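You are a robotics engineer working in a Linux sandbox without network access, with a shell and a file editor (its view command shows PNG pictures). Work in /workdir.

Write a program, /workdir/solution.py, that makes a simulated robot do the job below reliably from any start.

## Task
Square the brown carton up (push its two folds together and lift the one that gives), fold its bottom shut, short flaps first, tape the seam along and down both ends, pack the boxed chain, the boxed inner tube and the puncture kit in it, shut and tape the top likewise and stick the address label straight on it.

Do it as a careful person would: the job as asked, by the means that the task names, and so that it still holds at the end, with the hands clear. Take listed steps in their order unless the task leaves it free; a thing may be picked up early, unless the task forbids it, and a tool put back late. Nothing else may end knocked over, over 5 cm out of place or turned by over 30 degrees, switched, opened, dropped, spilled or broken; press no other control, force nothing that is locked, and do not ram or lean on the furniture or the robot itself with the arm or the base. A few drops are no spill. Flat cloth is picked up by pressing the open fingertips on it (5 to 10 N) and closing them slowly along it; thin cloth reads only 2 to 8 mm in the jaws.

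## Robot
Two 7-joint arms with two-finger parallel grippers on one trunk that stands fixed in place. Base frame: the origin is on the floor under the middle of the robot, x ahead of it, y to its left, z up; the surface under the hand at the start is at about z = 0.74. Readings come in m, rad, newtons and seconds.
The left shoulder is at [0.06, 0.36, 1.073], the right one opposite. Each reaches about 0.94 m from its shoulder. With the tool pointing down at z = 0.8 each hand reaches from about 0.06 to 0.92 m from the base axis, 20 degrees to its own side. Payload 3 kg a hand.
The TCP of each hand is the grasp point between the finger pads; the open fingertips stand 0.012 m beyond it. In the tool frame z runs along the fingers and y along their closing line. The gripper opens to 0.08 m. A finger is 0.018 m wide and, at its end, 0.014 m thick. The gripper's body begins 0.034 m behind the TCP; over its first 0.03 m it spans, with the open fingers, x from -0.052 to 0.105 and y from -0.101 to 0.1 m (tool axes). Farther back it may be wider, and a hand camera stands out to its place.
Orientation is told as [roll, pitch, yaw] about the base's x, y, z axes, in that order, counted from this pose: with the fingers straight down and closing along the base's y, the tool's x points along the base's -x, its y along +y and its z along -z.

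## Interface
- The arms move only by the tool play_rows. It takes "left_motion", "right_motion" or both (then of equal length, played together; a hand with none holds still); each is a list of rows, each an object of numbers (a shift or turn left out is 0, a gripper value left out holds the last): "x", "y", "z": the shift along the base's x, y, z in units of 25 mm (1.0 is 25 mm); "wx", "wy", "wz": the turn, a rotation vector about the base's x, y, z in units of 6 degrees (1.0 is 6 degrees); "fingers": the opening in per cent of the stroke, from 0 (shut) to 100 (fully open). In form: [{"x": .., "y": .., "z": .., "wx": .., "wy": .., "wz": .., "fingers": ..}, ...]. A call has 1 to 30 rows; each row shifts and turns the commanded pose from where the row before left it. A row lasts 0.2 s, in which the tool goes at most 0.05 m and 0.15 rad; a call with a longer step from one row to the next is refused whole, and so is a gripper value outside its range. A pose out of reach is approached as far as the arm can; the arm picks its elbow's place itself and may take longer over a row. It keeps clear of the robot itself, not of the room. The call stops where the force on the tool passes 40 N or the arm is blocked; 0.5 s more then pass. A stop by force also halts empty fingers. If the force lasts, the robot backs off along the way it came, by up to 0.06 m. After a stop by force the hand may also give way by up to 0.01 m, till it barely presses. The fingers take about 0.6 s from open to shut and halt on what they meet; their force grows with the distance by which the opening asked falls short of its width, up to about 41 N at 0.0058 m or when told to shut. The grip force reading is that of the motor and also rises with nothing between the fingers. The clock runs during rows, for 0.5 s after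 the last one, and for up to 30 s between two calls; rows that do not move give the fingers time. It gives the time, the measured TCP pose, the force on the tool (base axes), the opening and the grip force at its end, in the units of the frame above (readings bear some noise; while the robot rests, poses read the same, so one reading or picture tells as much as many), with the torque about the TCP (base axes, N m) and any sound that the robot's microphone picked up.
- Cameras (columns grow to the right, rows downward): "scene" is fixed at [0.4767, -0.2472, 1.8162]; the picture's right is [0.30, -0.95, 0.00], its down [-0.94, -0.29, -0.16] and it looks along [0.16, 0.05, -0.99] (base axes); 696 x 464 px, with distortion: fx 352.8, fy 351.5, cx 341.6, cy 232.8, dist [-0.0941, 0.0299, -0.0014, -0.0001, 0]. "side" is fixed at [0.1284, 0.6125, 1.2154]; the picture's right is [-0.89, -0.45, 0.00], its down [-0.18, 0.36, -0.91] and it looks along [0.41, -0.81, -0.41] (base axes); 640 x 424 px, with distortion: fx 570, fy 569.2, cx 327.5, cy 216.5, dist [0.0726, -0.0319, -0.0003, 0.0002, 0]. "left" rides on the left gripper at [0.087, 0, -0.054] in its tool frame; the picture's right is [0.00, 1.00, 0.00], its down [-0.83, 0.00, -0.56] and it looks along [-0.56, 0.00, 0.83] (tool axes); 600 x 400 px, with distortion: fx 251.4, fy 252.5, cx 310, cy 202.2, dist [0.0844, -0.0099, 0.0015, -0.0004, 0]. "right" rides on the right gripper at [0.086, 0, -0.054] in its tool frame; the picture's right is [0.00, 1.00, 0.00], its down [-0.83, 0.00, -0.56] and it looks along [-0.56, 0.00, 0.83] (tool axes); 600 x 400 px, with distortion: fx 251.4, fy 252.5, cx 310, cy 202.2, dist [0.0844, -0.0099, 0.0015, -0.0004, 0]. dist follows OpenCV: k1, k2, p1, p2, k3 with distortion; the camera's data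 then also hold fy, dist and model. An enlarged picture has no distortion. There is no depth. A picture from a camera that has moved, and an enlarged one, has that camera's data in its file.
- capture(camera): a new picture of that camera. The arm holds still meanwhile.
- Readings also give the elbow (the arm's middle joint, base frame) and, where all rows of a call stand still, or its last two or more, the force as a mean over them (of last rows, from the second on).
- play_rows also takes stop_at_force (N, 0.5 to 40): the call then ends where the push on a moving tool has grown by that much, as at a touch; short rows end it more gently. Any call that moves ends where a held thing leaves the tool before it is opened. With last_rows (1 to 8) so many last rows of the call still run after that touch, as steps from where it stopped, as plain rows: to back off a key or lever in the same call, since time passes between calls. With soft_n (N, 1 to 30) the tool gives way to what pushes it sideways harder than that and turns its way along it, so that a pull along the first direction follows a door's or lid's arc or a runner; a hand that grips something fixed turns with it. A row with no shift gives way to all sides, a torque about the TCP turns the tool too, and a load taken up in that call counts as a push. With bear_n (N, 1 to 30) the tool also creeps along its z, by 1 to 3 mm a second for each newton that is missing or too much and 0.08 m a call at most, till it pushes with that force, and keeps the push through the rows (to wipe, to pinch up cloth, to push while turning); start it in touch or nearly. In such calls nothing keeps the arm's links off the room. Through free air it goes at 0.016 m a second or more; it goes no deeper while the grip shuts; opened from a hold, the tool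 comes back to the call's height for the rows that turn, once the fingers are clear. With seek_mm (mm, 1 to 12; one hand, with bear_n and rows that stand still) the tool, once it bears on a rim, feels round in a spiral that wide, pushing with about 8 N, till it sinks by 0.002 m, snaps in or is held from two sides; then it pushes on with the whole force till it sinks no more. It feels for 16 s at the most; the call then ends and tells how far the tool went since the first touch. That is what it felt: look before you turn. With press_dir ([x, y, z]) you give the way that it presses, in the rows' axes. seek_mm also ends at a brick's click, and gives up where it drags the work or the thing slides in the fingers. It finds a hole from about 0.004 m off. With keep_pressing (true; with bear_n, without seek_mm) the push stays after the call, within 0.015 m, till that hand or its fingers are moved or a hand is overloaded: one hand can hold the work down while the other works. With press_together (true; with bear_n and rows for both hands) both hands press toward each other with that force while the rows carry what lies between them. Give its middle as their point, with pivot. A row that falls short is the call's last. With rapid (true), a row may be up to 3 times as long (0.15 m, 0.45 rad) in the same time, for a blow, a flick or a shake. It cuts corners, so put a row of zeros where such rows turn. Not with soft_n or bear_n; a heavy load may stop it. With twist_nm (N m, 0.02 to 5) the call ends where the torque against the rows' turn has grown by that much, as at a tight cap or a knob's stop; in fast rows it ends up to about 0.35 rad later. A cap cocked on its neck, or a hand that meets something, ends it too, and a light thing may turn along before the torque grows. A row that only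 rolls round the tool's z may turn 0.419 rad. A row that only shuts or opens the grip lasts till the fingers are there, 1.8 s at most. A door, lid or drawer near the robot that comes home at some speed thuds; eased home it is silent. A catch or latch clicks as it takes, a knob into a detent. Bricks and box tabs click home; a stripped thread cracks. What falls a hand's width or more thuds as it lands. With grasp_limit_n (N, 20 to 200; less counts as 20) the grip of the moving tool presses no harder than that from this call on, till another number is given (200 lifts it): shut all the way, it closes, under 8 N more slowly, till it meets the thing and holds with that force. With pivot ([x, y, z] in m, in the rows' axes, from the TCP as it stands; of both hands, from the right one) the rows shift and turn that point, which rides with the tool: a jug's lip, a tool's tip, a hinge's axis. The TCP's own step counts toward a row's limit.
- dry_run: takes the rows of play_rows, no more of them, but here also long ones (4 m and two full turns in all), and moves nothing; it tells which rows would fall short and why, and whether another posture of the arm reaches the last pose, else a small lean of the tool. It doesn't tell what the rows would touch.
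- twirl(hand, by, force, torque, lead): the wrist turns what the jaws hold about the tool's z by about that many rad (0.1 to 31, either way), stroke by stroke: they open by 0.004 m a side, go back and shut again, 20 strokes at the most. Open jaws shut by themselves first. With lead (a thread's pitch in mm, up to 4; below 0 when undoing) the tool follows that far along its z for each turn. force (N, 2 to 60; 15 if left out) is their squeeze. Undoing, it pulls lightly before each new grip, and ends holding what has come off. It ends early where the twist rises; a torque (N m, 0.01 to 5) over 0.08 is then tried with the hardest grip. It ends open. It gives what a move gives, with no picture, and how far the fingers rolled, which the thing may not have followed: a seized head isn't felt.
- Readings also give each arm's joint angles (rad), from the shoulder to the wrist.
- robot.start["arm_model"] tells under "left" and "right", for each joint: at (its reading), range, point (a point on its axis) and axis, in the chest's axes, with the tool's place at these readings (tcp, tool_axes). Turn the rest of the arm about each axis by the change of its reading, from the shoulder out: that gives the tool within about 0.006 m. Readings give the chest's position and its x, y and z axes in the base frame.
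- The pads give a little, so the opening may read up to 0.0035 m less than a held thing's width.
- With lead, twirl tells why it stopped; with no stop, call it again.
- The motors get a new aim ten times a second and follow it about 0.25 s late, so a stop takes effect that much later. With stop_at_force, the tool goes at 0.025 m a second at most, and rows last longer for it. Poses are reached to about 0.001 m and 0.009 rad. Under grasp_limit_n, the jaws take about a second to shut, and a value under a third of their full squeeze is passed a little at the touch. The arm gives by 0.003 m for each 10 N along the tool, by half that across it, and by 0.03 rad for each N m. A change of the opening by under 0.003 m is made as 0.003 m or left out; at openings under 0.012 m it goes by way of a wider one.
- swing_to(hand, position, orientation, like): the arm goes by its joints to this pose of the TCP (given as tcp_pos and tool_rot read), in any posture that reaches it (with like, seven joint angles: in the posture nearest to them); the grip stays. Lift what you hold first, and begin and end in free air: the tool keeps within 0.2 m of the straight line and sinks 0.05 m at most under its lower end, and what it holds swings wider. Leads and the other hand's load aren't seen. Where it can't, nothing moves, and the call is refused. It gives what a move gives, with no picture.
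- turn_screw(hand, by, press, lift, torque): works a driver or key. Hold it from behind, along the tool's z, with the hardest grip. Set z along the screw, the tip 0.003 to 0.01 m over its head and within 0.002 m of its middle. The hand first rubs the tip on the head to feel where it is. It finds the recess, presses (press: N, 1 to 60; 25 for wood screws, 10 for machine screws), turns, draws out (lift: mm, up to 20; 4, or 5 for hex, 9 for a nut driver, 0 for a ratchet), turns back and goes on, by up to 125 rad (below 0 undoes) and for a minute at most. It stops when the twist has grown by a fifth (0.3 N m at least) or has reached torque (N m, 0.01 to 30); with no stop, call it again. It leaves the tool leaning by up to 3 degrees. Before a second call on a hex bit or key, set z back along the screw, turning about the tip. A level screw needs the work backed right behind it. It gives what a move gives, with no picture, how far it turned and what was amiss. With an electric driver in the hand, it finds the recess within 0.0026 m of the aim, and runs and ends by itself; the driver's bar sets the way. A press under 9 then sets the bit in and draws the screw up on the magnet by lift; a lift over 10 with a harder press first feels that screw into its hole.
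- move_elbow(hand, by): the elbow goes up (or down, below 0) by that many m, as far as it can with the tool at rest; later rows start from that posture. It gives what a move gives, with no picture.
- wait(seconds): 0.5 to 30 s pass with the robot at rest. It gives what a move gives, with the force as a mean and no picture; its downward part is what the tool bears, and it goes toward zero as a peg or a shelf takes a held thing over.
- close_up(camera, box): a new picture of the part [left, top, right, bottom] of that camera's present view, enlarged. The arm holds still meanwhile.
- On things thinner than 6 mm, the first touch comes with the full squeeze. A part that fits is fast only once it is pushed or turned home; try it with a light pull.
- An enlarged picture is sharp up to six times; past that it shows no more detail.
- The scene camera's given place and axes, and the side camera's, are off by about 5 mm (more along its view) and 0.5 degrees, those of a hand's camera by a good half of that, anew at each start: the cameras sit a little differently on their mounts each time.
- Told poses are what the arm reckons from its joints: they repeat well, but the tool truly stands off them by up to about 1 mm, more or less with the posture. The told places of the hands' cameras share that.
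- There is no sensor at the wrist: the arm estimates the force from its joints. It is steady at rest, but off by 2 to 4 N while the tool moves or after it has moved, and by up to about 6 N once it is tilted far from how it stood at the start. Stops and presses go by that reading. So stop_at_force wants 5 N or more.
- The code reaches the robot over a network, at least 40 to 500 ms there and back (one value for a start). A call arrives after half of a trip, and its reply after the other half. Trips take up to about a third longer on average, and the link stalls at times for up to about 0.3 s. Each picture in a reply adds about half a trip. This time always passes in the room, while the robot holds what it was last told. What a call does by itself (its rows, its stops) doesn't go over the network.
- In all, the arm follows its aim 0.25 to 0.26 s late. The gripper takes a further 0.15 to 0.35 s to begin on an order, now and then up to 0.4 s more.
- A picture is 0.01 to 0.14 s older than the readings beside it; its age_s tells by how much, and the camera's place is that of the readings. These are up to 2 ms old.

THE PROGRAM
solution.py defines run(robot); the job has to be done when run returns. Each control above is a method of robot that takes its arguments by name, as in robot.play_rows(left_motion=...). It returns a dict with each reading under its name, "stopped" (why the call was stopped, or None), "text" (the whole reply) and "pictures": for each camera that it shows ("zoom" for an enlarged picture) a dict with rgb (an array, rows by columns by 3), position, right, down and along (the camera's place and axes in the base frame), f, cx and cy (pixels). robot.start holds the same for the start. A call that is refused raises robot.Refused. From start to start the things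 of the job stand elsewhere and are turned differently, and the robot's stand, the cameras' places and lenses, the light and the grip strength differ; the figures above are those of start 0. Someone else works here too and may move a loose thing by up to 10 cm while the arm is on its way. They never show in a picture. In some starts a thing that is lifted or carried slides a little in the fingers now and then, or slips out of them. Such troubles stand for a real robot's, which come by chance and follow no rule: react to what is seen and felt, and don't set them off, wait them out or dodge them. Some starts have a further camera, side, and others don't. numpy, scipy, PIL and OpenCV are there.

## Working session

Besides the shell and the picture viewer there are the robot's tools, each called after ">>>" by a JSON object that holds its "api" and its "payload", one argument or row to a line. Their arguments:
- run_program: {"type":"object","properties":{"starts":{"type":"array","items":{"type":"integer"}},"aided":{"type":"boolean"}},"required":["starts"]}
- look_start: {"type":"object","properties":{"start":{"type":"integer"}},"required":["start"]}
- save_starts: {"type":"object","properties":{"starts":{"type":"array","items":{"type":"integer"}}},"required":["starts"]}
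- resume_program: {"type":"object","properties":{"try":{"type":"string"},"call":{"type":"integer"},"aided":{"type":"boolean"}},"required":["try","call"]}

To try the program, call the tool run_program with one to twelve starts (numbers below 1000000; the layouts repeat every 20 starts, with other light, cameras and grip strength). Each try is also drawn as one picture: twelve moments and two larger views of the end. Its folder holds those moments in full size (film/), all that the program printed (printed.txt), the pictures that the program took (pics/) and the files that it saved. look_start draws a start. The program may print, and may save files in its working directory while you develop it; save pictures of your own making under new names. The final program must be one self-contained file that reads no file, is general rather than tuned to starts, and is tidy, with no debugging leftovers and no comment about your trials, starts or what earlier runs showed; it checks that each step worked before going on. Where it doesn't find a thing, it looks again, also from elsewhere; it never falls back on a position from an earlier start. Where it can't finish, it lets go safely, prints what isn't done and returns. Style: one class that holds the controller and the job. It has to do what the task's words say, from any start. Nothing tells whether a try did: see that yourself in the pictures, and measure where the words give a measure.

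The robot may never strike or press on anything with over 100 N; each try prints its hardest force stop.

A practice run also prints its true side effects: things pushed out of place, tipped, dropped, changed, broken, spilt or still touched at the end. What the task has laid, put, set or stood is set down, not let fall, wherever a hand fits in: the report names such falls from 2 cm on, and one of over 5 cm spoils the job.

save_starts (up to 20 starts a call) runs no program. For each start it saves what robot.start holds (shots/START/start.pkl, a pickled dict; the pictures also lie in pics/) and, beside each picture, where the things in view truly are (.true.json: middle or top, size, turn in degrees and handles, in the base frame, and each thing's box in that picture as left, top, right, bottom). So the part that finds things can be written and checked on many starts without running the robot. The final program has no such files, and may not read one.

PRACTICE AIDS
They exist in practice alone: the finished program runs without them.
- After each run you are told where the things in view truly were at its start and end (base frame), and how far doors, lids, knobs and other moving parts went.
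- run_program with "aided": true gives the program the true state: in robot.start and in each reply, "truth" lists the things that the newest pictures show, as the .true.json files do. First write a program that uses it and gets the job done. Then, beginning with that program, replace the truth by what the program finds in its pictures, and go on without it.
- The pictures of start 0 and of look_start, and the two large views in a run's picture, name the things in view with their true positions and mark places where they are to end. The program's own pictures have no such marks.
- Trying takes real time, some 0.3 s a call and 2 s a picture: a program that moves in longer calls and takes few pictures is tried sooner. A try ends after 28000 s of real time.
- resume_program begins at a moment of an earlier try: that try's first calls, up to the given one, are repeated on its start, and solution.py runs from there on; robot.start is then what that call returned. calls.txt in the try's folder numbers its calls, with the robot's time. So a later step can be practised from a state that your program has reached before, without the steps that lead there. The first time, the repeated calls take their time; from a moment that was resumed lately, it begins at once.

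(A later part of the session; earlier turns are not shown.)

```bash
cd /workdir && cat src/b_arm.py src/c_see.py
```

```text
class CartonPacker:
    """The robot's controller and the job."""

    def __init__(self, robot):
        self.robot, self.now = robot, dict(robot.start)
        self.arms = robot.start["arm_model"]
        self.chest = vec(*robot.start["chest position"]), np.transpose(robot.start["chest axes"])
        self.aim = {hand: self.pose(hand) for hand in SIDE}       # the poses that the rows shift
        self.mount = {hand: np.zeros(6) for hand in SIDE}         # errors of the cameras' told places
        self.load = {}                                            # hand -> (thing held, hand's pose on it)
        self.things, self.clutter, self.edge = {}, [], 0.0
        self.place, self.stance, self.angles = None, FLAT, np.zeros(5)

    # ---------------------------------------------------------------------- arms

    def call(self, control, **arguments):
        reply = getattr(self.robot, control)(**arguments)
        self.now.update(reply)
        return reply

    def pose(self, hand):
        return (vec(*self.now[hand + "_tcp_pos"]),
                Rotation.from_euler("xyz", self.now[hand + "_tool_rot"]).as_matrix() @ down(0))

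    def gap(self, hand):
        return self.now[hand + "_finger_gap"]

    def force(self, hand):
        return vec(*self.now[hand + "_force"])

    def move(self, path, place=None, speed=0.012, turn=0.1, **options):
        """Play a path, with at most that speed and turn in a row; tells whether a touch ended it."""
        aim, rows = dict(self.aim), {hand: [] for key in path for hand in key}
        for key in path:
            key = key if place is None else key_at(place, key)
            steps = {hand: np.zeros(6) for hand in rows}
            for hand, (position, axes, _) in key.items():
                steps[hand] = np.r_[position - aim[hand][0], Rotation.from_matrix(axes @ aim[hand][1].T).as_rotvec()]
                aim[hand] = position, axes
            count = max(1, *(math.ceil(max(np.linalg.norm(step[:3]) / speed, np.linalg.norm(step[3:]) / turn) - 0.02)
                             for step in steps.values()))
            for hand, step in steps.items():
                row = dict(zip(("x", "y", "z", "wx", "wy", "wz"), (step / count / ROW_UNITS).tolist()))
                if hand in key and key[hand][2] is not None:
                    row["fingers"] = min(100.0, 100 * float(key[hand][2]) / STROKE)
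                rows[hand] += [row] * count
        total = len(next(iter(rows.values())))
        for first in range(0, total, 30):
            stopped = self.call("play_rows", **{hand + "_motion": some[first:first + 30] for hand, some in rows.items()},
                                **options)["stopped"]
            if stopped:
                break
        for hand in rows:
            astray = np.linalg.norm(self.pose(hand)[0] - aim[hand][0]) > 0.012
            self.aim[hand] = self.pose(hand) if stopped or astray or "bear_n" in options else aim[hand]
        if stopped and "stop_at_force" not in options:
            raise Failure(stopped)
        return bool(stopped)

    def gently(self, path, place=None, limit=9, **options):
        """Play a path on which the hands should meet no more than a small force."""
        if self.move(path, place, stop_at_force=limit, **options):
            raise Failure("a hand met something in its way")

    def step(self, shifts, **options):
        """Shift hands along the base's axes."""
        return self.move([{hand: (self.aim[hand][0] + shift, self.aim[hand][1], None) for hand, shift in shifts.items()}],
                         **options)

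    def grip(self, hands, opening, limit=200):
        self.call("play_rows", grasp_limit_n=limit,
                  **{hand + "_motion": [{"fingers": 100 * float(opening) / STROKE}] * 3 for hand in hands})

    def pause(self, seconds):
        self.call("wait", seconds=seconds)

    def swing(self, hand, pose, posture):
        """Take an arm by its joints to a pose, in about that posture."""
        self.call("swing_to", hand=hand, position=pose[0].tolist(), like=list(posture),
                  orientation=Rotation.from_matrix(pose[1] @ down(0).T).as_euler("xyz").tolist())
        self.aim[hand] = self.pose(hand)

    def reach_below(self, hand, axes):
        """How far a hand and its load reach below the TCP."""
        boxes = hand_boxes((np.zeros(3), axes), STROKE)
        if hand in self.load:
            name, (position, hold) = self.load[hand]
            boxes += [(axes @ hold.T @ (c - position), axes @ hold.T @ a, half) for c, a, half in SOLIDS[name]]
        return max(abs(a[2]) @ half - c[2] for c, a, half in boxes)

    def travel(self, key, place=None, ceiling=None, speed=0.045):
        """Bring hands to poses through the free air over the work, turning each the way its wrist can."""
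        def attitude(hand, axes):
            tilt = Rotation.align_vectors([axes[:, 2]], [-Z])[0]
            level = tilt.inv().apply(axes[:, 1])
            return np.r_[tilt.as_rotvec(), wrap(math.degrees(math.atan2(-level[0], level[1])), -45 * SIDE[hand])]

        key = key if place is None else key_at(place, key)
        floor = TABLE + (ceiling or CEILING[self.stance])
        self.aim.update({hand: self.pose(hand) for hand in key})
        ends = {hand: (np.r_[self.aim[hand][0], attitude(hand, self.aim[hand][1])], np.r_[goal[0], attitude(hand, goal[1])])
                for hand, goal in key.items()}
        pieces = max(math.ceil(np.linalg.norm((b - a) * vec(0, 0, 0, 2, 2, 2, 0.025)) + 0.01) for a, b in ends.values())
        path = [{} for _ in range(pieces + 1)]
        for hand, (a, b) in ends.items():
            for number, between in enumerate(np.linspace(a, b, pieces + 1)):
                axes = Rotation.from_rotvec(between[3:6]).as_matrix() @ down(between[6])
                height = max(between[2], floor + self.reach_below(hand, axes))
                path[number][hand] = vec(*between[:2], height), axes, key[hand][2] if number else None
        self.move(path + [key], speed=speed, turn=0.14)
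        for hand, (position, axes, _) in key.items():
            if np.linalg.norm(self.pose(hand)[0] - position) > 0.004 or np.trace(self.pose(hand)[1] @ axes.T) < 2.998:
                self.aim[hand] = self.pose(hand)
                self.move([{hand: key[hand]}], speed=0.03)

    # ------------------------------------------------------------------ pictures

    def develop(self, hand, picture):
        """Turn a picture into a view: no distortion, with the camera's place."""
        rgb = np.ascontiguousarray(picture["rgb"], np.uint8)
        lens = np.array([[picture["f"], 0, picture["cx"]],
                         [0, picture.get("fy", picture["f"]), picture["cy"]], [0, 0, 1.0]])
        valid = np.ones(rgb.shape[:2], np.uint8)
        if picture.get("dist") is not None:
            maps = cv2.initUndistortRectifyMap(lens, vec(*picture["dist"]), None, lens, rgb.shape[1::-1], cv2.CV_32F)
            rgb, valid = cv2.remap(rgb, *maps, cv2.INTER_CUBIC), cv2.remap(valid, *maps, cv2.INTER_NEAREST)
        view = SimpleNamespace(
            hand=hand, rgb=rgb, lens=lens, eye=vec(*picture["position"]), edges={},
            axes=np.column_stack([picture[k] for k in ("right", "down", "along")]),
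            valid=cv2.erode(valid, np.ones((11, 11)), borderValue=0),
            robot=[box for h in SIDE for box in hand_boxes(self.pose(h), self.gap(h))])
        self.remount(view, self.mount[hand])
        return view

    @staticmethod
    def remount(view, error):
        view.eye = view.eye + view.axes @ error[:3]
        view.axes = view.axes @ Rotation.from_rotvec(error[3:]).as_matrix()

    @staticmethod
    def project(view, points):
        pixels = (points - view.eye) @ (view.axes @ view.lens.T)
        return (pixels[..., :2] / np.maximum(pixels[..., 2:], 1e-3)).astype(np.float32)

    def sample(self, view, points):
        """The colours at a grid of points, and which of those are in plain sight."""
        pixels = self.project(view, points)
        if not hasattr(view, "clear"):
            view.clear = view.valid.copy()
            for box in view.robot:
                corners = outline([box], 0.02, 0)[0]
                corners = corners[(corners - view.eye) @ view.axes[:, 2] > 0.03]
                if len(corners):
                    cv2.fillConvexPoly(view.clear, cv2.convexHull(self.project(view, corners).astype(np.int32)), 0)
            view.clear = cv2.erode(view.clear, np.ones((9, 9)))
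        return (cv2.remap(view.rgb, pixels, None, cv2.INTER_LINEAR),
                cv2.remap(view.clear, pixels, None, cv2.INTER_NEAREST) > 0)

    def plan_view(self, view, height, pitch):
        """The table as seen from straight above: its points, colours and visibility."""
        x, y = np.meshgrid(np.arange(0.15, 1.1, pitch), np.arange(-0.85, 0.6, pitch), indexing="ij")
        points = np.dstack([x, y, np.full(x.shape, TABLE + height)])
        rgb, seen = self.sample(view, points)
        return points, rgb, seen & (np.linalg.norm(points - view.eye, axis=-1) < 0.65)

    def calibrate(self, views):
        """Find how the hand cameras sit on their mounts, from features that several views share."""
        sift = cv2.SIFT_create(1500, contrastThreshold=0.02)
        rays, marks = [], []
        for view in views:
            points, rgb, seen = self.plan_view(view, 0.03, 0.0012)
            grey = cv2.cvtColor(rgb, cv2.COLOR_RGB2GRAY)
            found = sift.detect(grey, cv2.erode(seen.astype(np.uint8), np.ones((9, 9))))
            found = list({k.pt: k for k in found if k.size < 14}.values())
            for k in found:
                k.angle = 0
            found, described = sift.compute(grey, found)
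            spots = np.array([(k.pt[1], k.pt[0], 0) for k in found]) - (0.25, 0.25, 0)
            rays.append(unit(points[0, 0] + 0.0012 * spots - view.eye))
            marks.append(unit(described))

        def miss(eye_a, ray_a, eye_b, ray_b):
            return (unit(np.cross(ray_a, ray_b)) * (eye_b - eye_a)).sum(-1)

        matches = []
        for i, j in itertools.combinations(range(len(views)), 2):
            alike = marks[i] @ marks[j].T
            a, b = np.arange(len(alike)), alike.argmax(1)
            good = (alike.argmax(0)[b] == a) & (alike[a, b] > 0.88)
            a, b = rays[i][a[good]], rays[j][b[good]]
            normal = np.cross(b, np.cross(a, b))
            height = views[i].eye[2] + a[:, 2] * (normal @ (views[j].eye - views[i].eye)) / (normal * a).sum(1)
            good = ((abs(miss(views[i].eye, a, views[j].eye, b)) < 0.018) & ((a * b).sum(1) < 0.99)
                    & (height > TABLE - 0.04) & (height < TABLE + 0.2))
            weight = min(1.0, 5 / math.sqrt(good.sum() + 1))
            matches += [(i, j, p @ views[i].axes, q @ views[j].axes, weight) for p, q in zip(a[good], b[good])]
        if len(matches) < 100:
            return False
        first, second, ray_a, ray_b, weight = (np.array(column) for column in zip(*matches))
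        axes, eyes = np.array([v.axes for v in views]), np.array([v.eye for v in views])
        owner = [list(SIDE).index(v.hand) for v in views]
        mount_spread, arm_spread = vec(2, 2, 4, 4, 4, 4) / 1e3, vec(4, 4, 4, 8, 8, 8) / 1e4

        def residuals(x, scale):
            error = x[:12].reshape(2, 6)[owner] * mount_spread + x[12:].reshape(-1, 6) * arm_spread
            eye = eyes + np.einsum("nij,nj->ni", axes, error[:, :3])
            turned = axes @ Rotation.from_rotvec(error[:, 3:]).as_matrix()
            e = miss(eye[first], np.einsum("nij,nj->ni", turned[first], ray_a),
                     eye[second], np.einsum("nij,nj->ni", turned[second], ray_b)) / scale
            return np.r_[weight * np.sign(e) * np.sqrt(np.log1p(e * e)) * scale / 0.0007, x]

        x = np.zeros(12 + 6 * len(views))
        for scale in (0.005, 0.002, 0.001, 0.0007):
            x = least_squares(residuals, x, max_nfev=8, args=(scale,)).x
        errors = dict(zip(SIDE, x[:12].reshape(2, 6) * mount_spread))
        for view in views:
            self.remount(view, errors[view.hand])
        self.mount = {h: self.mount[h] + errors[h] for h in SIDE}
        return True

    # ------------------------------------------------------------- fitting shapes

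    @staticmethod
    def edge_maps(view, slack):
        """For 12 directions, how plainly an edge runs within slack pixels of each pixel."""
        if 0 not in view.edges:
            light = np.log(view.rgb.astype(np.float32) + 12)
            row, column = np.mgrid[-7:8, -7:8]
            strengths = []
            for angle in np.arange(12) * 15:
                along, across = column * cos(angle) + row * sin(angle), row * cos(angle) - column * sin(angle)
                kernel = across * np.exp(-(along / 2.8) ** 2 / 2 - (across / 0.9) ** 2 / 2)
                strengths.append(np.linalg.norm(cv2.filter2D(light, -1, kernel / abs(kernel).sum() * 2), axis=-1))
            strengths = np.array(strengths)
            peak = cv2.dilate(strengths.max(0), np.ones((3, 3)))
            floor = 1.2 * np.median(strengths[:, view.valid > 0]) + 0.015
            background = np.array([cv2.blur(s, (9, 9)) for s in strengths])
            crisp = np.maximum(strengths - 0.7 * background, 0)
            view.edges[0] = (crisp / (crisp + floor) * (strengths / (peak + 1e-6)) ** 2 * view.valid).astype(np.float32)
        if slack not in view.edges:
            disc = cv2.getStructuringElement(cv2.MORPH_ELLIPSE, (2 * slack - 1,) * 2)
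            view.edges[slack] = np.array([cv2.GaussianBlur(cv2.dilate(m, disc), (0, 0), 0.4 + slack / 2)
                                          for m in view.edges[0]])
        return view.edges[slack]

    def score(self, views, thing, places, slack=0.0, others=(), stride=1):
        """For each place, how much of the thing's visible outline lies on edges of the views."""
        middle = places.mean(0)
        solids = [placed(middle, box) for box in thing.boxes] + list(others)
        near = np.ptp(places[:, :2], axis=0).max() < 0.05
        total, count = np.zeros(len(places)), np.zeros(len(places))
        for view in views:
            points = spread(middle[None], thing.points)[0]
            seen = np.flatnonzero(~hidden(points, view.eye, solids + (view.robot if near else [])))[::stride]
            if not len(seen):
                continue
            pixel = np.linalg.norm(points.mean(0) - view.eye) / view.lens[0, 0]
            maps = self.edge_maps(view, round(slack / pixel))
            height, width = maps.shape[1:]
            for part in np.array_split(np.arange(len(places)), 1 + len(places) // 4000):
                here = self.project(view, spread(places[part], thing.points[seen]))
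                way = self.project(view, spread(places[part], (thing.points + 0.002 * thing.directions)[seen])) - here
                channel = np.round(np.arctan2(way[..., 1], way[..., 0]) * 12 / np.pi) % 12
                inside = ((here > 5) & (here < (width - 6, height - 6))).all(-1)
                rows = (here[..., 1] + channel * height).astype(np.float32)
                values = cv2.remap(maps.reshape(-1, width), here[..., 0], rows, cv2.INTER_LINEAR)
                total[part] += (values * inside).sum(1)
                count[part] += inside.sum(1)
        return total / np.maximum(count, max(0.7 * count.max(), 10))

    def colour_match(self, views, thing, place):
        """1 if enough of a thing's top has its colour at this place, and less if not."""
        if thing.colour is None:
            return 1.0
        centre, _, half = thing.boxes[0]
        top = spread(place[None], centre + lattice((0, 0, 1), (0.9, 0.9, 0), (0.15, 0.15, 1)) * half)
        matches = [0.0]
        for view in views:
            rgb, seen = self.sample(view, top)
            if seen.mean() > 0.3:
                matches.append(thing.colour(*colours_of(rgb, np.median(view.rgb[::8, ::8].max(-1))))[seen].mean())
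        return min(1.0, 0.4 + 3 * max(matches))

    def fit(self, views, thing, guess, reach=0.02, turn=6, others=()):
        """The place near a guess where a shape fits the views best, and how well it fits."""
        lever = np.linalg.norm(thing.points[:, :2], axis=1).max()

        def grid(step):
            return vec(step, step, np.degrees(step / lever))

        steps = [0.009, 0.0045, 0.002, 0.0007][reach < 0.05:]
        places = lattice(guess, (reach, reach, turn), grid(steps[0]))
        scores = self.score(views, thing, places, 0.7 * steps[0], others, 1 + int(len(thing.points) * steps[0] / 1.5))
        results = []
        while len(results) < (3 if reach < 0.05 else 8) and scores.max() > 0:
            place = places[scores.argmax()]
            scores[(abs(places - place) < grid(1.6 * steps[0])).all(1)] = 0
            for span, step in zip(steps, steps[1:]):
                close = lattice(place, grid(span), grid(step))
                fine = self.score(views, thing, close, 0.7 * step * (step > 0.001), others)
                place = close[fine.argmax()]
            results.append((place, fine.max() * self.colour_match(views, thing, place)))
        return max(results, key=lambda result: result[1], default=(vec(*guess), 0.0))

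    @staticmethod
    def patches(points, rgb, seen, wanted):
        """The places and sizes of the rectangles round the patches of a colour in a plan view."""
        mask = (wanted(*colours_of(rgb, np.median(rgb[seen].max(-1)))) & seen).astype(np.uint8)
        mask = cv2.morphologyEx(mask, cv2.MORPH_CLOSE, np.ones((5, 5)))
        mask = cv2.morphologyEx(mask, cv2.MORPH_OPEN, np.ones((5, 5)))
        pitch = points[1, 0, 0] - points[0, 0, 0]
        for contour in cv2.findContours(mask, cv2.RETR_EXTERNAL, cv2.CHAIN_APPROX_SIMPLE)[0]:
            (column, row), size, angle = cv2.minAreaRect(contour)
            heading = wrap(90 * (size[0] > size[1]) - angle, 0, 180)
            yield vec(*points[0, 0, :2] + pitch * vec(row, column), heading), pitch * (np.sort(size)[::-1] + 1)

    def guesses(self, views, thing):
        """Rough places of a thing, from patches of its colour that have about its size."""
        found, (centre, _, half) = [], thing.boxes[0]
        for view in views:
            for place, size in self.patches(*self.plan_view(view, centre[2] + half[2], 0.002), thing.colour):
                found.append((abs(np.log(size / (2 * half[:2]))).sum(), place))
        places = []
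        for misfit, place in sorted(found, key=lambda f: f[0]):
            if misfit < 1.3 and all(np.linalg.norm((place - other)[:2]) > 0.015 for other in places):
                places.append(place)
        return [shifted(place + (0, 0, flip), *-centre[:2]) for place in places[:4]
                for flip in ((0, 180) if centre[0] else (0,))]

    def recognise(self, name, views, hint, thing=None):
        """Where a thing is in the views, or None: first near the hint, then wherever else it may be."""
        thing = thing or SHAPES[name]
        others = self.obstacles(without=(name, TRAY_NAME))
        enough = 0.36 if thing.colour else 0.24
        place, quality = self.fit(views, thing, hint, 0.014, 6, others)
        if quality < enough * 1.15:
            fits = [self.fit(views, thing, guess, 0.014, 12, others)
                    for guess in (self.guesses(views, thing) if thing.colour else ())]
            if max([q for _, q in fits], default=0) < enough:
                fits.append(self.fit(views, thing, hint, 0.15, 35, others))
            place, quality = max(fits + [(place, quality)], key=lambda f: f[1])
        self.quality = quality
        return vec(*place[:2], wrap(place[2], -90) if name == GUN else wrap(place[2], 0, 180)) if quality >= 0.85 * enough else None

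    def read_table(self, views):
        """Find the table's front edge, and the heaps of cloth that the hands have to keep off."""
        layers = [self.plan_view(view, 0.0, 0.004) for view in views]
        points, seen = layers[0][0], np.array([layer[2] for layer in layers])
        colours = np.ma.array([layer[1] for layer in layers], mask=np.repeat(~seen[..., None], 3, -1))
        rgb, seen = np.ma.median(colours, axis=0).filled(0).astype(np.uint8), seen.any(0)
        middle = seen & (abs(points[..., 1] + 0.12) < 0.4)
        wood = (middle & tint(30, 14, 0.33)(*colours_of(rgb, 1))).sum(1) / (middle.sum(1) + 20)
        self.edge = points[np.argmax(np.convolve(wood > 0.5, np.ones(6), "valid") == 6), 0, 0] - 0.004
        self.clutter = [placed(place, (Z * 0.021, EYE, vec(*size, 0.042) / 2))
                        for place, size in self.patches(points, rgb, seen, cloth_colour) if size[1] > 0.11]
```

```bash
cd /workdir && cat src/d_plan.py src/z_dev.py
```

```text
    # -------------------------------------------------------- choosing where to work

    def kinematics(self, hand, joints):
        """TCP positions, tool axes and Jacobians for many postures."""
        model = self.arms[hand]
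        turn, shift = np.tile(self.chest[1], (len(joints), 1, 1)), np.tile(self.chest[0], (len(joints), 1))
        axes, points = [], []
        for axis, point, angle in zip(model["axis"], model["point"], (joints - model["at"]).T):
            axes.append(turn @ axis)
            points.append(turn @ point + shift)
            turn = turn @ rot(unit(vec(*axis)), np.degrees(angle))
            shift = points[-1] - turn @ point
        tcp, axes = turn @ model["tcp"] + shift, np.stack(axes, 1)
        jacobian = np.concatenate([np.cross(axes, tcp[:, None] - np.stack(points, 1)), axes], 2)
        return tcp, turn @ np.transpose(model["tool_axes"]), jacobian.transpose(0, 2, 1)

    def joint_margin(self, path, posture, places):
        """For each place, how far the joints keep from their limits along a path; below 0 if out of reach."""
        margin = np.ones(len(places))
        for hand in SIDE:
            low, high = np.transpose(self.arms[hand]["range"])
            low[3] = 0.55                              # a straighter elbow adds no reach
            joints = np.tile(posture, (len(places), 1))
            for number, (position, axes, _) in enumerate(key[hand] for key in path if hand in key):
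                position, axes = spread(places, position[None])[:, 0], rot(Z, places[:, 2]) @ axes
                for left_to_go in range(9 if number else 22, -1, -1):
                    tcp, tool, jacobian = self.kinematics(hand, joints)
                    error = np.c_[position - tcp, Rotation.from_matrix(axes @ tool.transpose(0, 2, 1)).as_rotvec()]
                    ease = (np.exp((low - joints) / 0.3) - np.exp((joints - high) / 0.3)) * 0.15 * (left_to_go > 3)
                    wanted = error[..., None] - jacobian @ ease[..., None]
                    step = ease + (jacobian.transpose(0, 2, 1) @ np.linalg.solve(
                        jacobian @ jacobian.transpose(0, 2, 1) + 1e-4 * np.eye(6), wanted))[..., 0]
                    joints = np.clip(joints + step / np.maximum(1, abs(step).max(1, keepdims=True) / 0.4), low, high)
                miss = np.linalg.norm(error * vec(1, 1, 1, 0.2, 0.2, 0.2), axis=1)
                spare = np.minimum(joints - low, high - joints).min(1)
                margin = np.minimum(margin, np.where(miss > 0.002, -10 * miss, spare))
        return margin

    def obstacles(self, without=()):
        return self.clutter + [placed(place, box) for name, place in self.things.items() if name not in without
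                               for box in SOLIDS[name]]

    def rate(self, job, places):
        """How well each place suits a piece of work: 1 is ample and 0 is the limit."""
        if isinstance(job, dict):
            return np.max([self.rate(way, places) for way in job.values()], axis=0)

        def room(points, boxes):
            return lambda some: np.concatenate([distance(spread(part, points), boxes).min(1) / 0.02
                                                for part in np.array_split(some, 1 + len(some) // 50)])

        feet, obstacles = job.carton[job.carton[:, 2] < 0.005], self.obstacles()
        tests = [lambda some: (spread(some, feet)[..., 0].min(1) - self.edge + 0.03) / 0.02,
                 room(job.low[::9], obstacles), room(job.carton[::15], job.visitors),
                 room(job.low, obstacles), room(job.carton, job.visitors)]
        tests += [lambda some, part=part: self.joint_margin(*part, some) / 0.2 for part in job.parts]
        rating = np.ones(len(places))
        for test in tests:
            hopeful = rating >= min(0, rating.max() - 0.3)
            rating[hopeful] = np.minimum(rating[hopeful], test(places[hopeful]))
        return rating

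    def best_place(self, jobs):
        """A place that suits the next piece of work, and as many of the following ones as can be."""
        places = lattice((0.56, -0.12, -4), (0.11, 0.21, 20), (0.01, 0.014, 5))
        rating = self.rate(jobs[0], places)
        places, rating = (a[rating >= min(0.4, rating.max())] for a in (places, rating))
        for job in jobs[1:]:
            further = np.minimum(rating, self.rate(job, places))
            if further.max() < 0.4:
                break
            places, rating = places[further >= 0.4], further[further >= 0.4]
        crowd = np.linalg.norm((places[:, None] - places) * vec(1, 1, 0.002), axis=-1) < 0.025
        return places[np.argmax(rating + 0.01 * (crowd @ rating))]

    @staticmethod
    def standing_ways(aside=0.0, *parts):
        """The hands may turn the lying carton over different parts of their swing."""
        return {swing: work(flat_boxes() if parts else carton_boxes("lying"), *parts,
                            ([{hand: (p + Y * aside, *rest) for hand, (p, *rest) in key.items()}
                              for path in standing_up(swing) for key in path][::2], BESIDE)) for swing in (29, 21)}

    def squaring_ways(self):
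        _, bend, ease = squaring()
        return self.standing_ways(-0.025, ([at_folds(0.193, -0.193)] + bend[::3] + ease[::3] + ease[-2:], BESIDE))

    def taping_job(self, stance):
        paths = taping(HINGE[stance] + BOARD / 2)
        gun = paths.near_end + paths.first_half + paths.second_half + paths.descent[-1:] + paths.cut[-1:]
        return work(carton_boxes(stance, (90, 90, 45, 45, 0)), (gun, WITH_GUN),
                    ([{"left": holding(0, 0.06, HINGE[stance], flank(1, 40))}], BESIDE),
                    errand=[key_at(self.things[GUN], {"right": (GUN_GRIP, down(0), None)})])

    @staticmethod
    def turning_job():
        return work(carton_boxes("inverted"), *(([key for path in flip for key in path][::2], BESIDE) for flip in turning_over()))

    @staticmethod
    def splaying_job():
        return work(carton_boxes("upright"), (splaying()[0][::3], BESIDE))

    def packing_ways(self, name):
        """For each hand that can pick a thing up: how it does so, and what that asks of the carton's place."""
        ways, place = {}, self.things[name]
        for hand, side in SIDE.items():
            margins = {yaw: self.joint_margin([raised(grasping(name, hand, yaw), z) for z in (0.2, 0)],
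                                              ABOVE[:6] + (-math.radians(abs(yaw)),), place[None])[0]
                       for yaw in (0, -180 * side)}
            yaw = max(margins, key=lambda y: margins[y] + 0.2 * (y == 0))
            if margins[yaw] > 0.05:
                fetch = [key_at(place, raised(grasping(name, hand, yaw), z)) for z in (0, 0.04, 0.08, 0.12)]
                ways[hand, yaw] = work(carton_boxes("upright", (0, 0, -79, -79, 0)),
                                       ([raised(lowering(name, hand), z) for z in (0.2, 0)], BESIDE), errand=fetch)
        if not ways:
            raise Failure(f"the {name} is out of reach")
        return ways

    @staticmethod
    def shutting_job():
        return work(carton_boxes("upright"), ([short_fold("upright", 0, 0.1, 0.012), short_fold("upright", 135, 0.036)], BESIDE),
                    (scooping("left")[:6] + scooping("right")[:6], BESIDE))

    def labelling_job(self):
        return work(carton_boxes("upright", (90, 90, 90, 90, 0)), (laying(HINGE["upright"])[::3], WITH_LABEL),
                    errand=[key_at(self.things[LABEL_NAME], key) for key in peeling()])



# ---- development wrapper
import pickle, time, base64, traceback, builtins
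def log(*a):
    with open('log.txt', 'a') as f: builtins.print(*a, file=f)
def fmt(p): return '(%.3f,%.3f,%.1f)' % tuple(p)
TN = {GUN: 'red tape gun', LABEL_NAME: 'address label', TRAY_NAME: 'order tray', FLAT: 'brown carton'}
class Dev(CartonPacker):
    def call(self, control, **a):
        r = CartonPacker.call(self, control, **a); self.n += 1
        if control == 'capture' and self.lastc != 'capture': self.fresh = {}
        self.lastc = control
        for t in r.get('truth') or []:
            self.fresh[t['name']] = t
            if 'now' not in t and 'centre' in t and 'shirt' not in t['name']:
                old = self.truth.get(t['name'])
                if old and np.linalg.norm(vec(*old['centre']) - t['centre']) > .012 and t['name'] not in ['brown carton'] + [TN.get(l[0], l[0]) for l in self.load.values()]:
                    log(f"   ~moved {t['name']} {old['centre']} y{old.get('yaw')} -> {t['centre']} y{t.get('yaw')} t{t.get('tilt')} call {self.n}")
            self.truth[t['name']] = t
        if r.get('stopped'): log(f"   stop call {self.n}: {r['stopped'][:130]}")
        for w in ('short', 'sound', 'heard'):
            if w in r.get('text', ''):
                for line in r['text'].splitlines():
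                    if w in line: log(f'   text call {self.n}:', line[:200])
        hs = [h for h in SIDE if h + '_motion' in a or a.get('hand') == h]
        with open('trace.txt', 'a') as f:
            builtins.print(self.n, f"t{r.get('time', 0):.0f}", control, sys._getframe(2).f_code.co_name, sys._getframe(3).f_code.co_name, *[f"{h[0]} p{np.round(r[h + '_tcp_pos'], 3)} F{r[h + '_force']} g{r[h + '_finger_gap']} q{np.round(r[h + '_joint angles'], 2)}" for h in hs],
                           ' '.join(sorted(f"{t['name'][13]}{t['name'].split()[3][0].upper()}{t['now']:.0f}" for t in r.get('truth') or [] if 'now' in t)), [(t['name'][-4:], t['centre'], t['yaw'], t['tilt']) for t in r.get('truth') or [] if t['name'] in ['brown carton'] + [TN.get(l[0], l[0]) for l in self.load.values()]], file=f)
        return r
    def true_carton(self):
        T = self.fresh
        if 'brown carton' not in T: return None
        c = T['brown carton']; f = vec(*c['centre']); spin = 90 * (self.stance in ('lying',))
        hd = self.place[2] if self.stance == 'on end' else wrap(c['yaw'] + spin, self.place[2], 180)
        if 'brown carton back wall' in T: m = (f + T['brown carton back wall']['centre']) / 2
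        elif self.stance == 'lying': return None
        else:
            n = rot(Z, hd) @ Y; m = f + n * .077 * np.sign((origin(self.place) - f) @ n)
        if self.stance == 'on end':
            if 'brown carton back wall' in T:
                d = f - T['brown carton back wall']['centre']; hd = wrap(np.degrees(np.arctan2(d[1], d[0])) + 90, hd, 180)
            m = m + rot(Z, hd) @ X * .037
        place = vec(*m[:2], hd); ang = np.full(5, np.nan)
        if self.stance in HINGE:
            for t in T.values():
                if 'flap' in t['name'] and 'pivot' in t and t['pivot'][2] > TABLE + HINGE[self.stance] - .03:
                    p = seen_from(place, (vec(*t['pivot']), EYE))[0]
                    ang[int(p[0] > 0) if abs(p[0]) > .07 else 2 + int(p[1] > 0)] = t['now']
        for t in T.values():
            if t['name'].endswith('left wall') or t['name'].endswith('right wall'): ang[4] = t['now'] - 90
        return place, ang
    def match_carton(self, views, stance, guess, angles, free, reach):
        t0 = time.time(); p, a, q = CartonPacker.match_carton(self, views, stance, guess, angles, free, reach); tr = self.true_carton()
        pickle.dump(([SimpleNamespace(**{k: ({} if k == 'edges' else x) for k, x in vars(v).items()}) for v in views], stance, guess, angles, free, tr, self.things, self.clutter), open(f'view_{self.n:03d}.pkl', 'wb'))
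        s = f"   see[{self.n}] {stance} r{reach} {fmt(p)} {np.round(a).astype(int)} q{q:.2f} dguess {np.round((p - guess) * (1000, 1000, 1)).astype(int)}"
        if tr:
            e = p - tr[0]; s += f" | err {np.round(e * (1000, 1000, 1), 1)} true {np.round(tr[1])}"
            bad = np.linalg.norm(e[:2]) > .005 or abs(e[2]) > 2.5 or q <= CARTON_FIT or np.nanmax(np.r_[0, abs(a - tr[1])[[i for i in free if i < 4]]]) > 7
            if bad: s += ' BAD'
            if bad and OVERRIDE: p, q = tr[0], .5; a = np.where(np.isnan(tr[1]) | (np.arange(5) == 4), angles, tr[1])
        log(s, f'{time.time() - t0:.0f}s'); return p, a, q
    def recognise(self, name, views, hint, thing=None):
        p = CartonPacker.recognise(self, name, views, hint, thing); t = (self.fresh if len(views) < 5 else self.truth).get(TN.get(name, name))
        s = f"   rec[{self.n}] {name} {None if p is None else fmt(p)} q{self.quality:.2f}"
        if t and p is not None:
            tp = shifted(vec(*t['centre'][:2], t['yaw'] + 90 * (name in (FLAT, LABEL_NAME, TRAY_NAME))), 0, -.075 * (name == FLAT)); s += f" err {np.round(np.r_[(p - tp)[:2] * 1000, wrap(p[2] - tp[2], 0, 180)], 1)}"
        if len(views) < 5: pickle.dump(([SimpleNamespace(**{k: ({} if k == 'edges' else x) for k, x in vars(v).items()}) for v in views], name, hint, t, self.things, self.clutter), open(f'rec_{self.n:03d}.pkl', 'wb'))
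        if len(views) < 5 or p is None: log(s)
        return p
    def best_place(self, jobs):
        t0 = time.time(); p = CartonPacker.best_place(self, jobs)
        log(f"   plan {fmt(self.place)} -> {fmt(p)}", [round(self.rate(j, p[None])[0], 2) for j in jobs], f'{time.time() - t0:.0f}s'); return p
    def make_room(self, *jobs):
        w = CartonPacker.make_room(self, *jobs); log(f"   room {self.rate(jobs[0], self.place[None])[0]:.2f} {w or ''}"); return w
    def save(self, number):
        pickle.dump({k: v for k, v in vars(self).items() if k not in ('robot', 'now')} | {'first': number, 'now': {k: v for k, v in self.now.items() if k not in ('pictures', 'truth', 'text', 'arm_model')}}, open(f'state_{number:02d}.pkl', 'wb'))
    def let_go(self):
        log('   FAIL', repr(sys.exc_info()[1])[:200], [f.name + ':' + str(f.lineno) for f in traceback.extract_tb(sys.exc_info()[2])][1:])
        if STOP_ON_FAIL:
            try: self.call('capture', camera='side')
            except Exception: self.call('capture', camera='scene')
            raise SystemExit
        CartonPacker.let_go(self)
    def steps(self):
        def wrapped(i, what, step):
            def f(attempt):
                if not attempt: self.save(i)
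                log(f"[{i}] {what} call {self.n} t{self.now['time']:.0f} real {time.time() - self.t0:.0f}" + ' retry' * attempt); return step(attempt)
            return f
        return [(w, wrapped(i, w, s)) for i, (w, s) in enumerate(CartonPacker.steps(self))][self.first:LAST + 1]
import sys
def run(robot):
    if STATE:
        d = Dev.__new__(Dev); vars(d).update(pickle.loads(base64.b64decode(STATE))); d.robot = robot; d.now.update(robot.start)
    else:
        d = Dev(robot); d.n = 0; d.first = 0; d.fresh = {}; d.lastc = ''; d.truth = {t['name']: t for t in robot.start.get('truth') or []}
    d.t0 = time.time()
    try: d.run()
    except SystemExit: pass
    except Exception: log(traceback.format_exc())
    log(f"END call {d.n} t{d.now['time']:.0f} real {time.time() - d.t0:.0f}")
```

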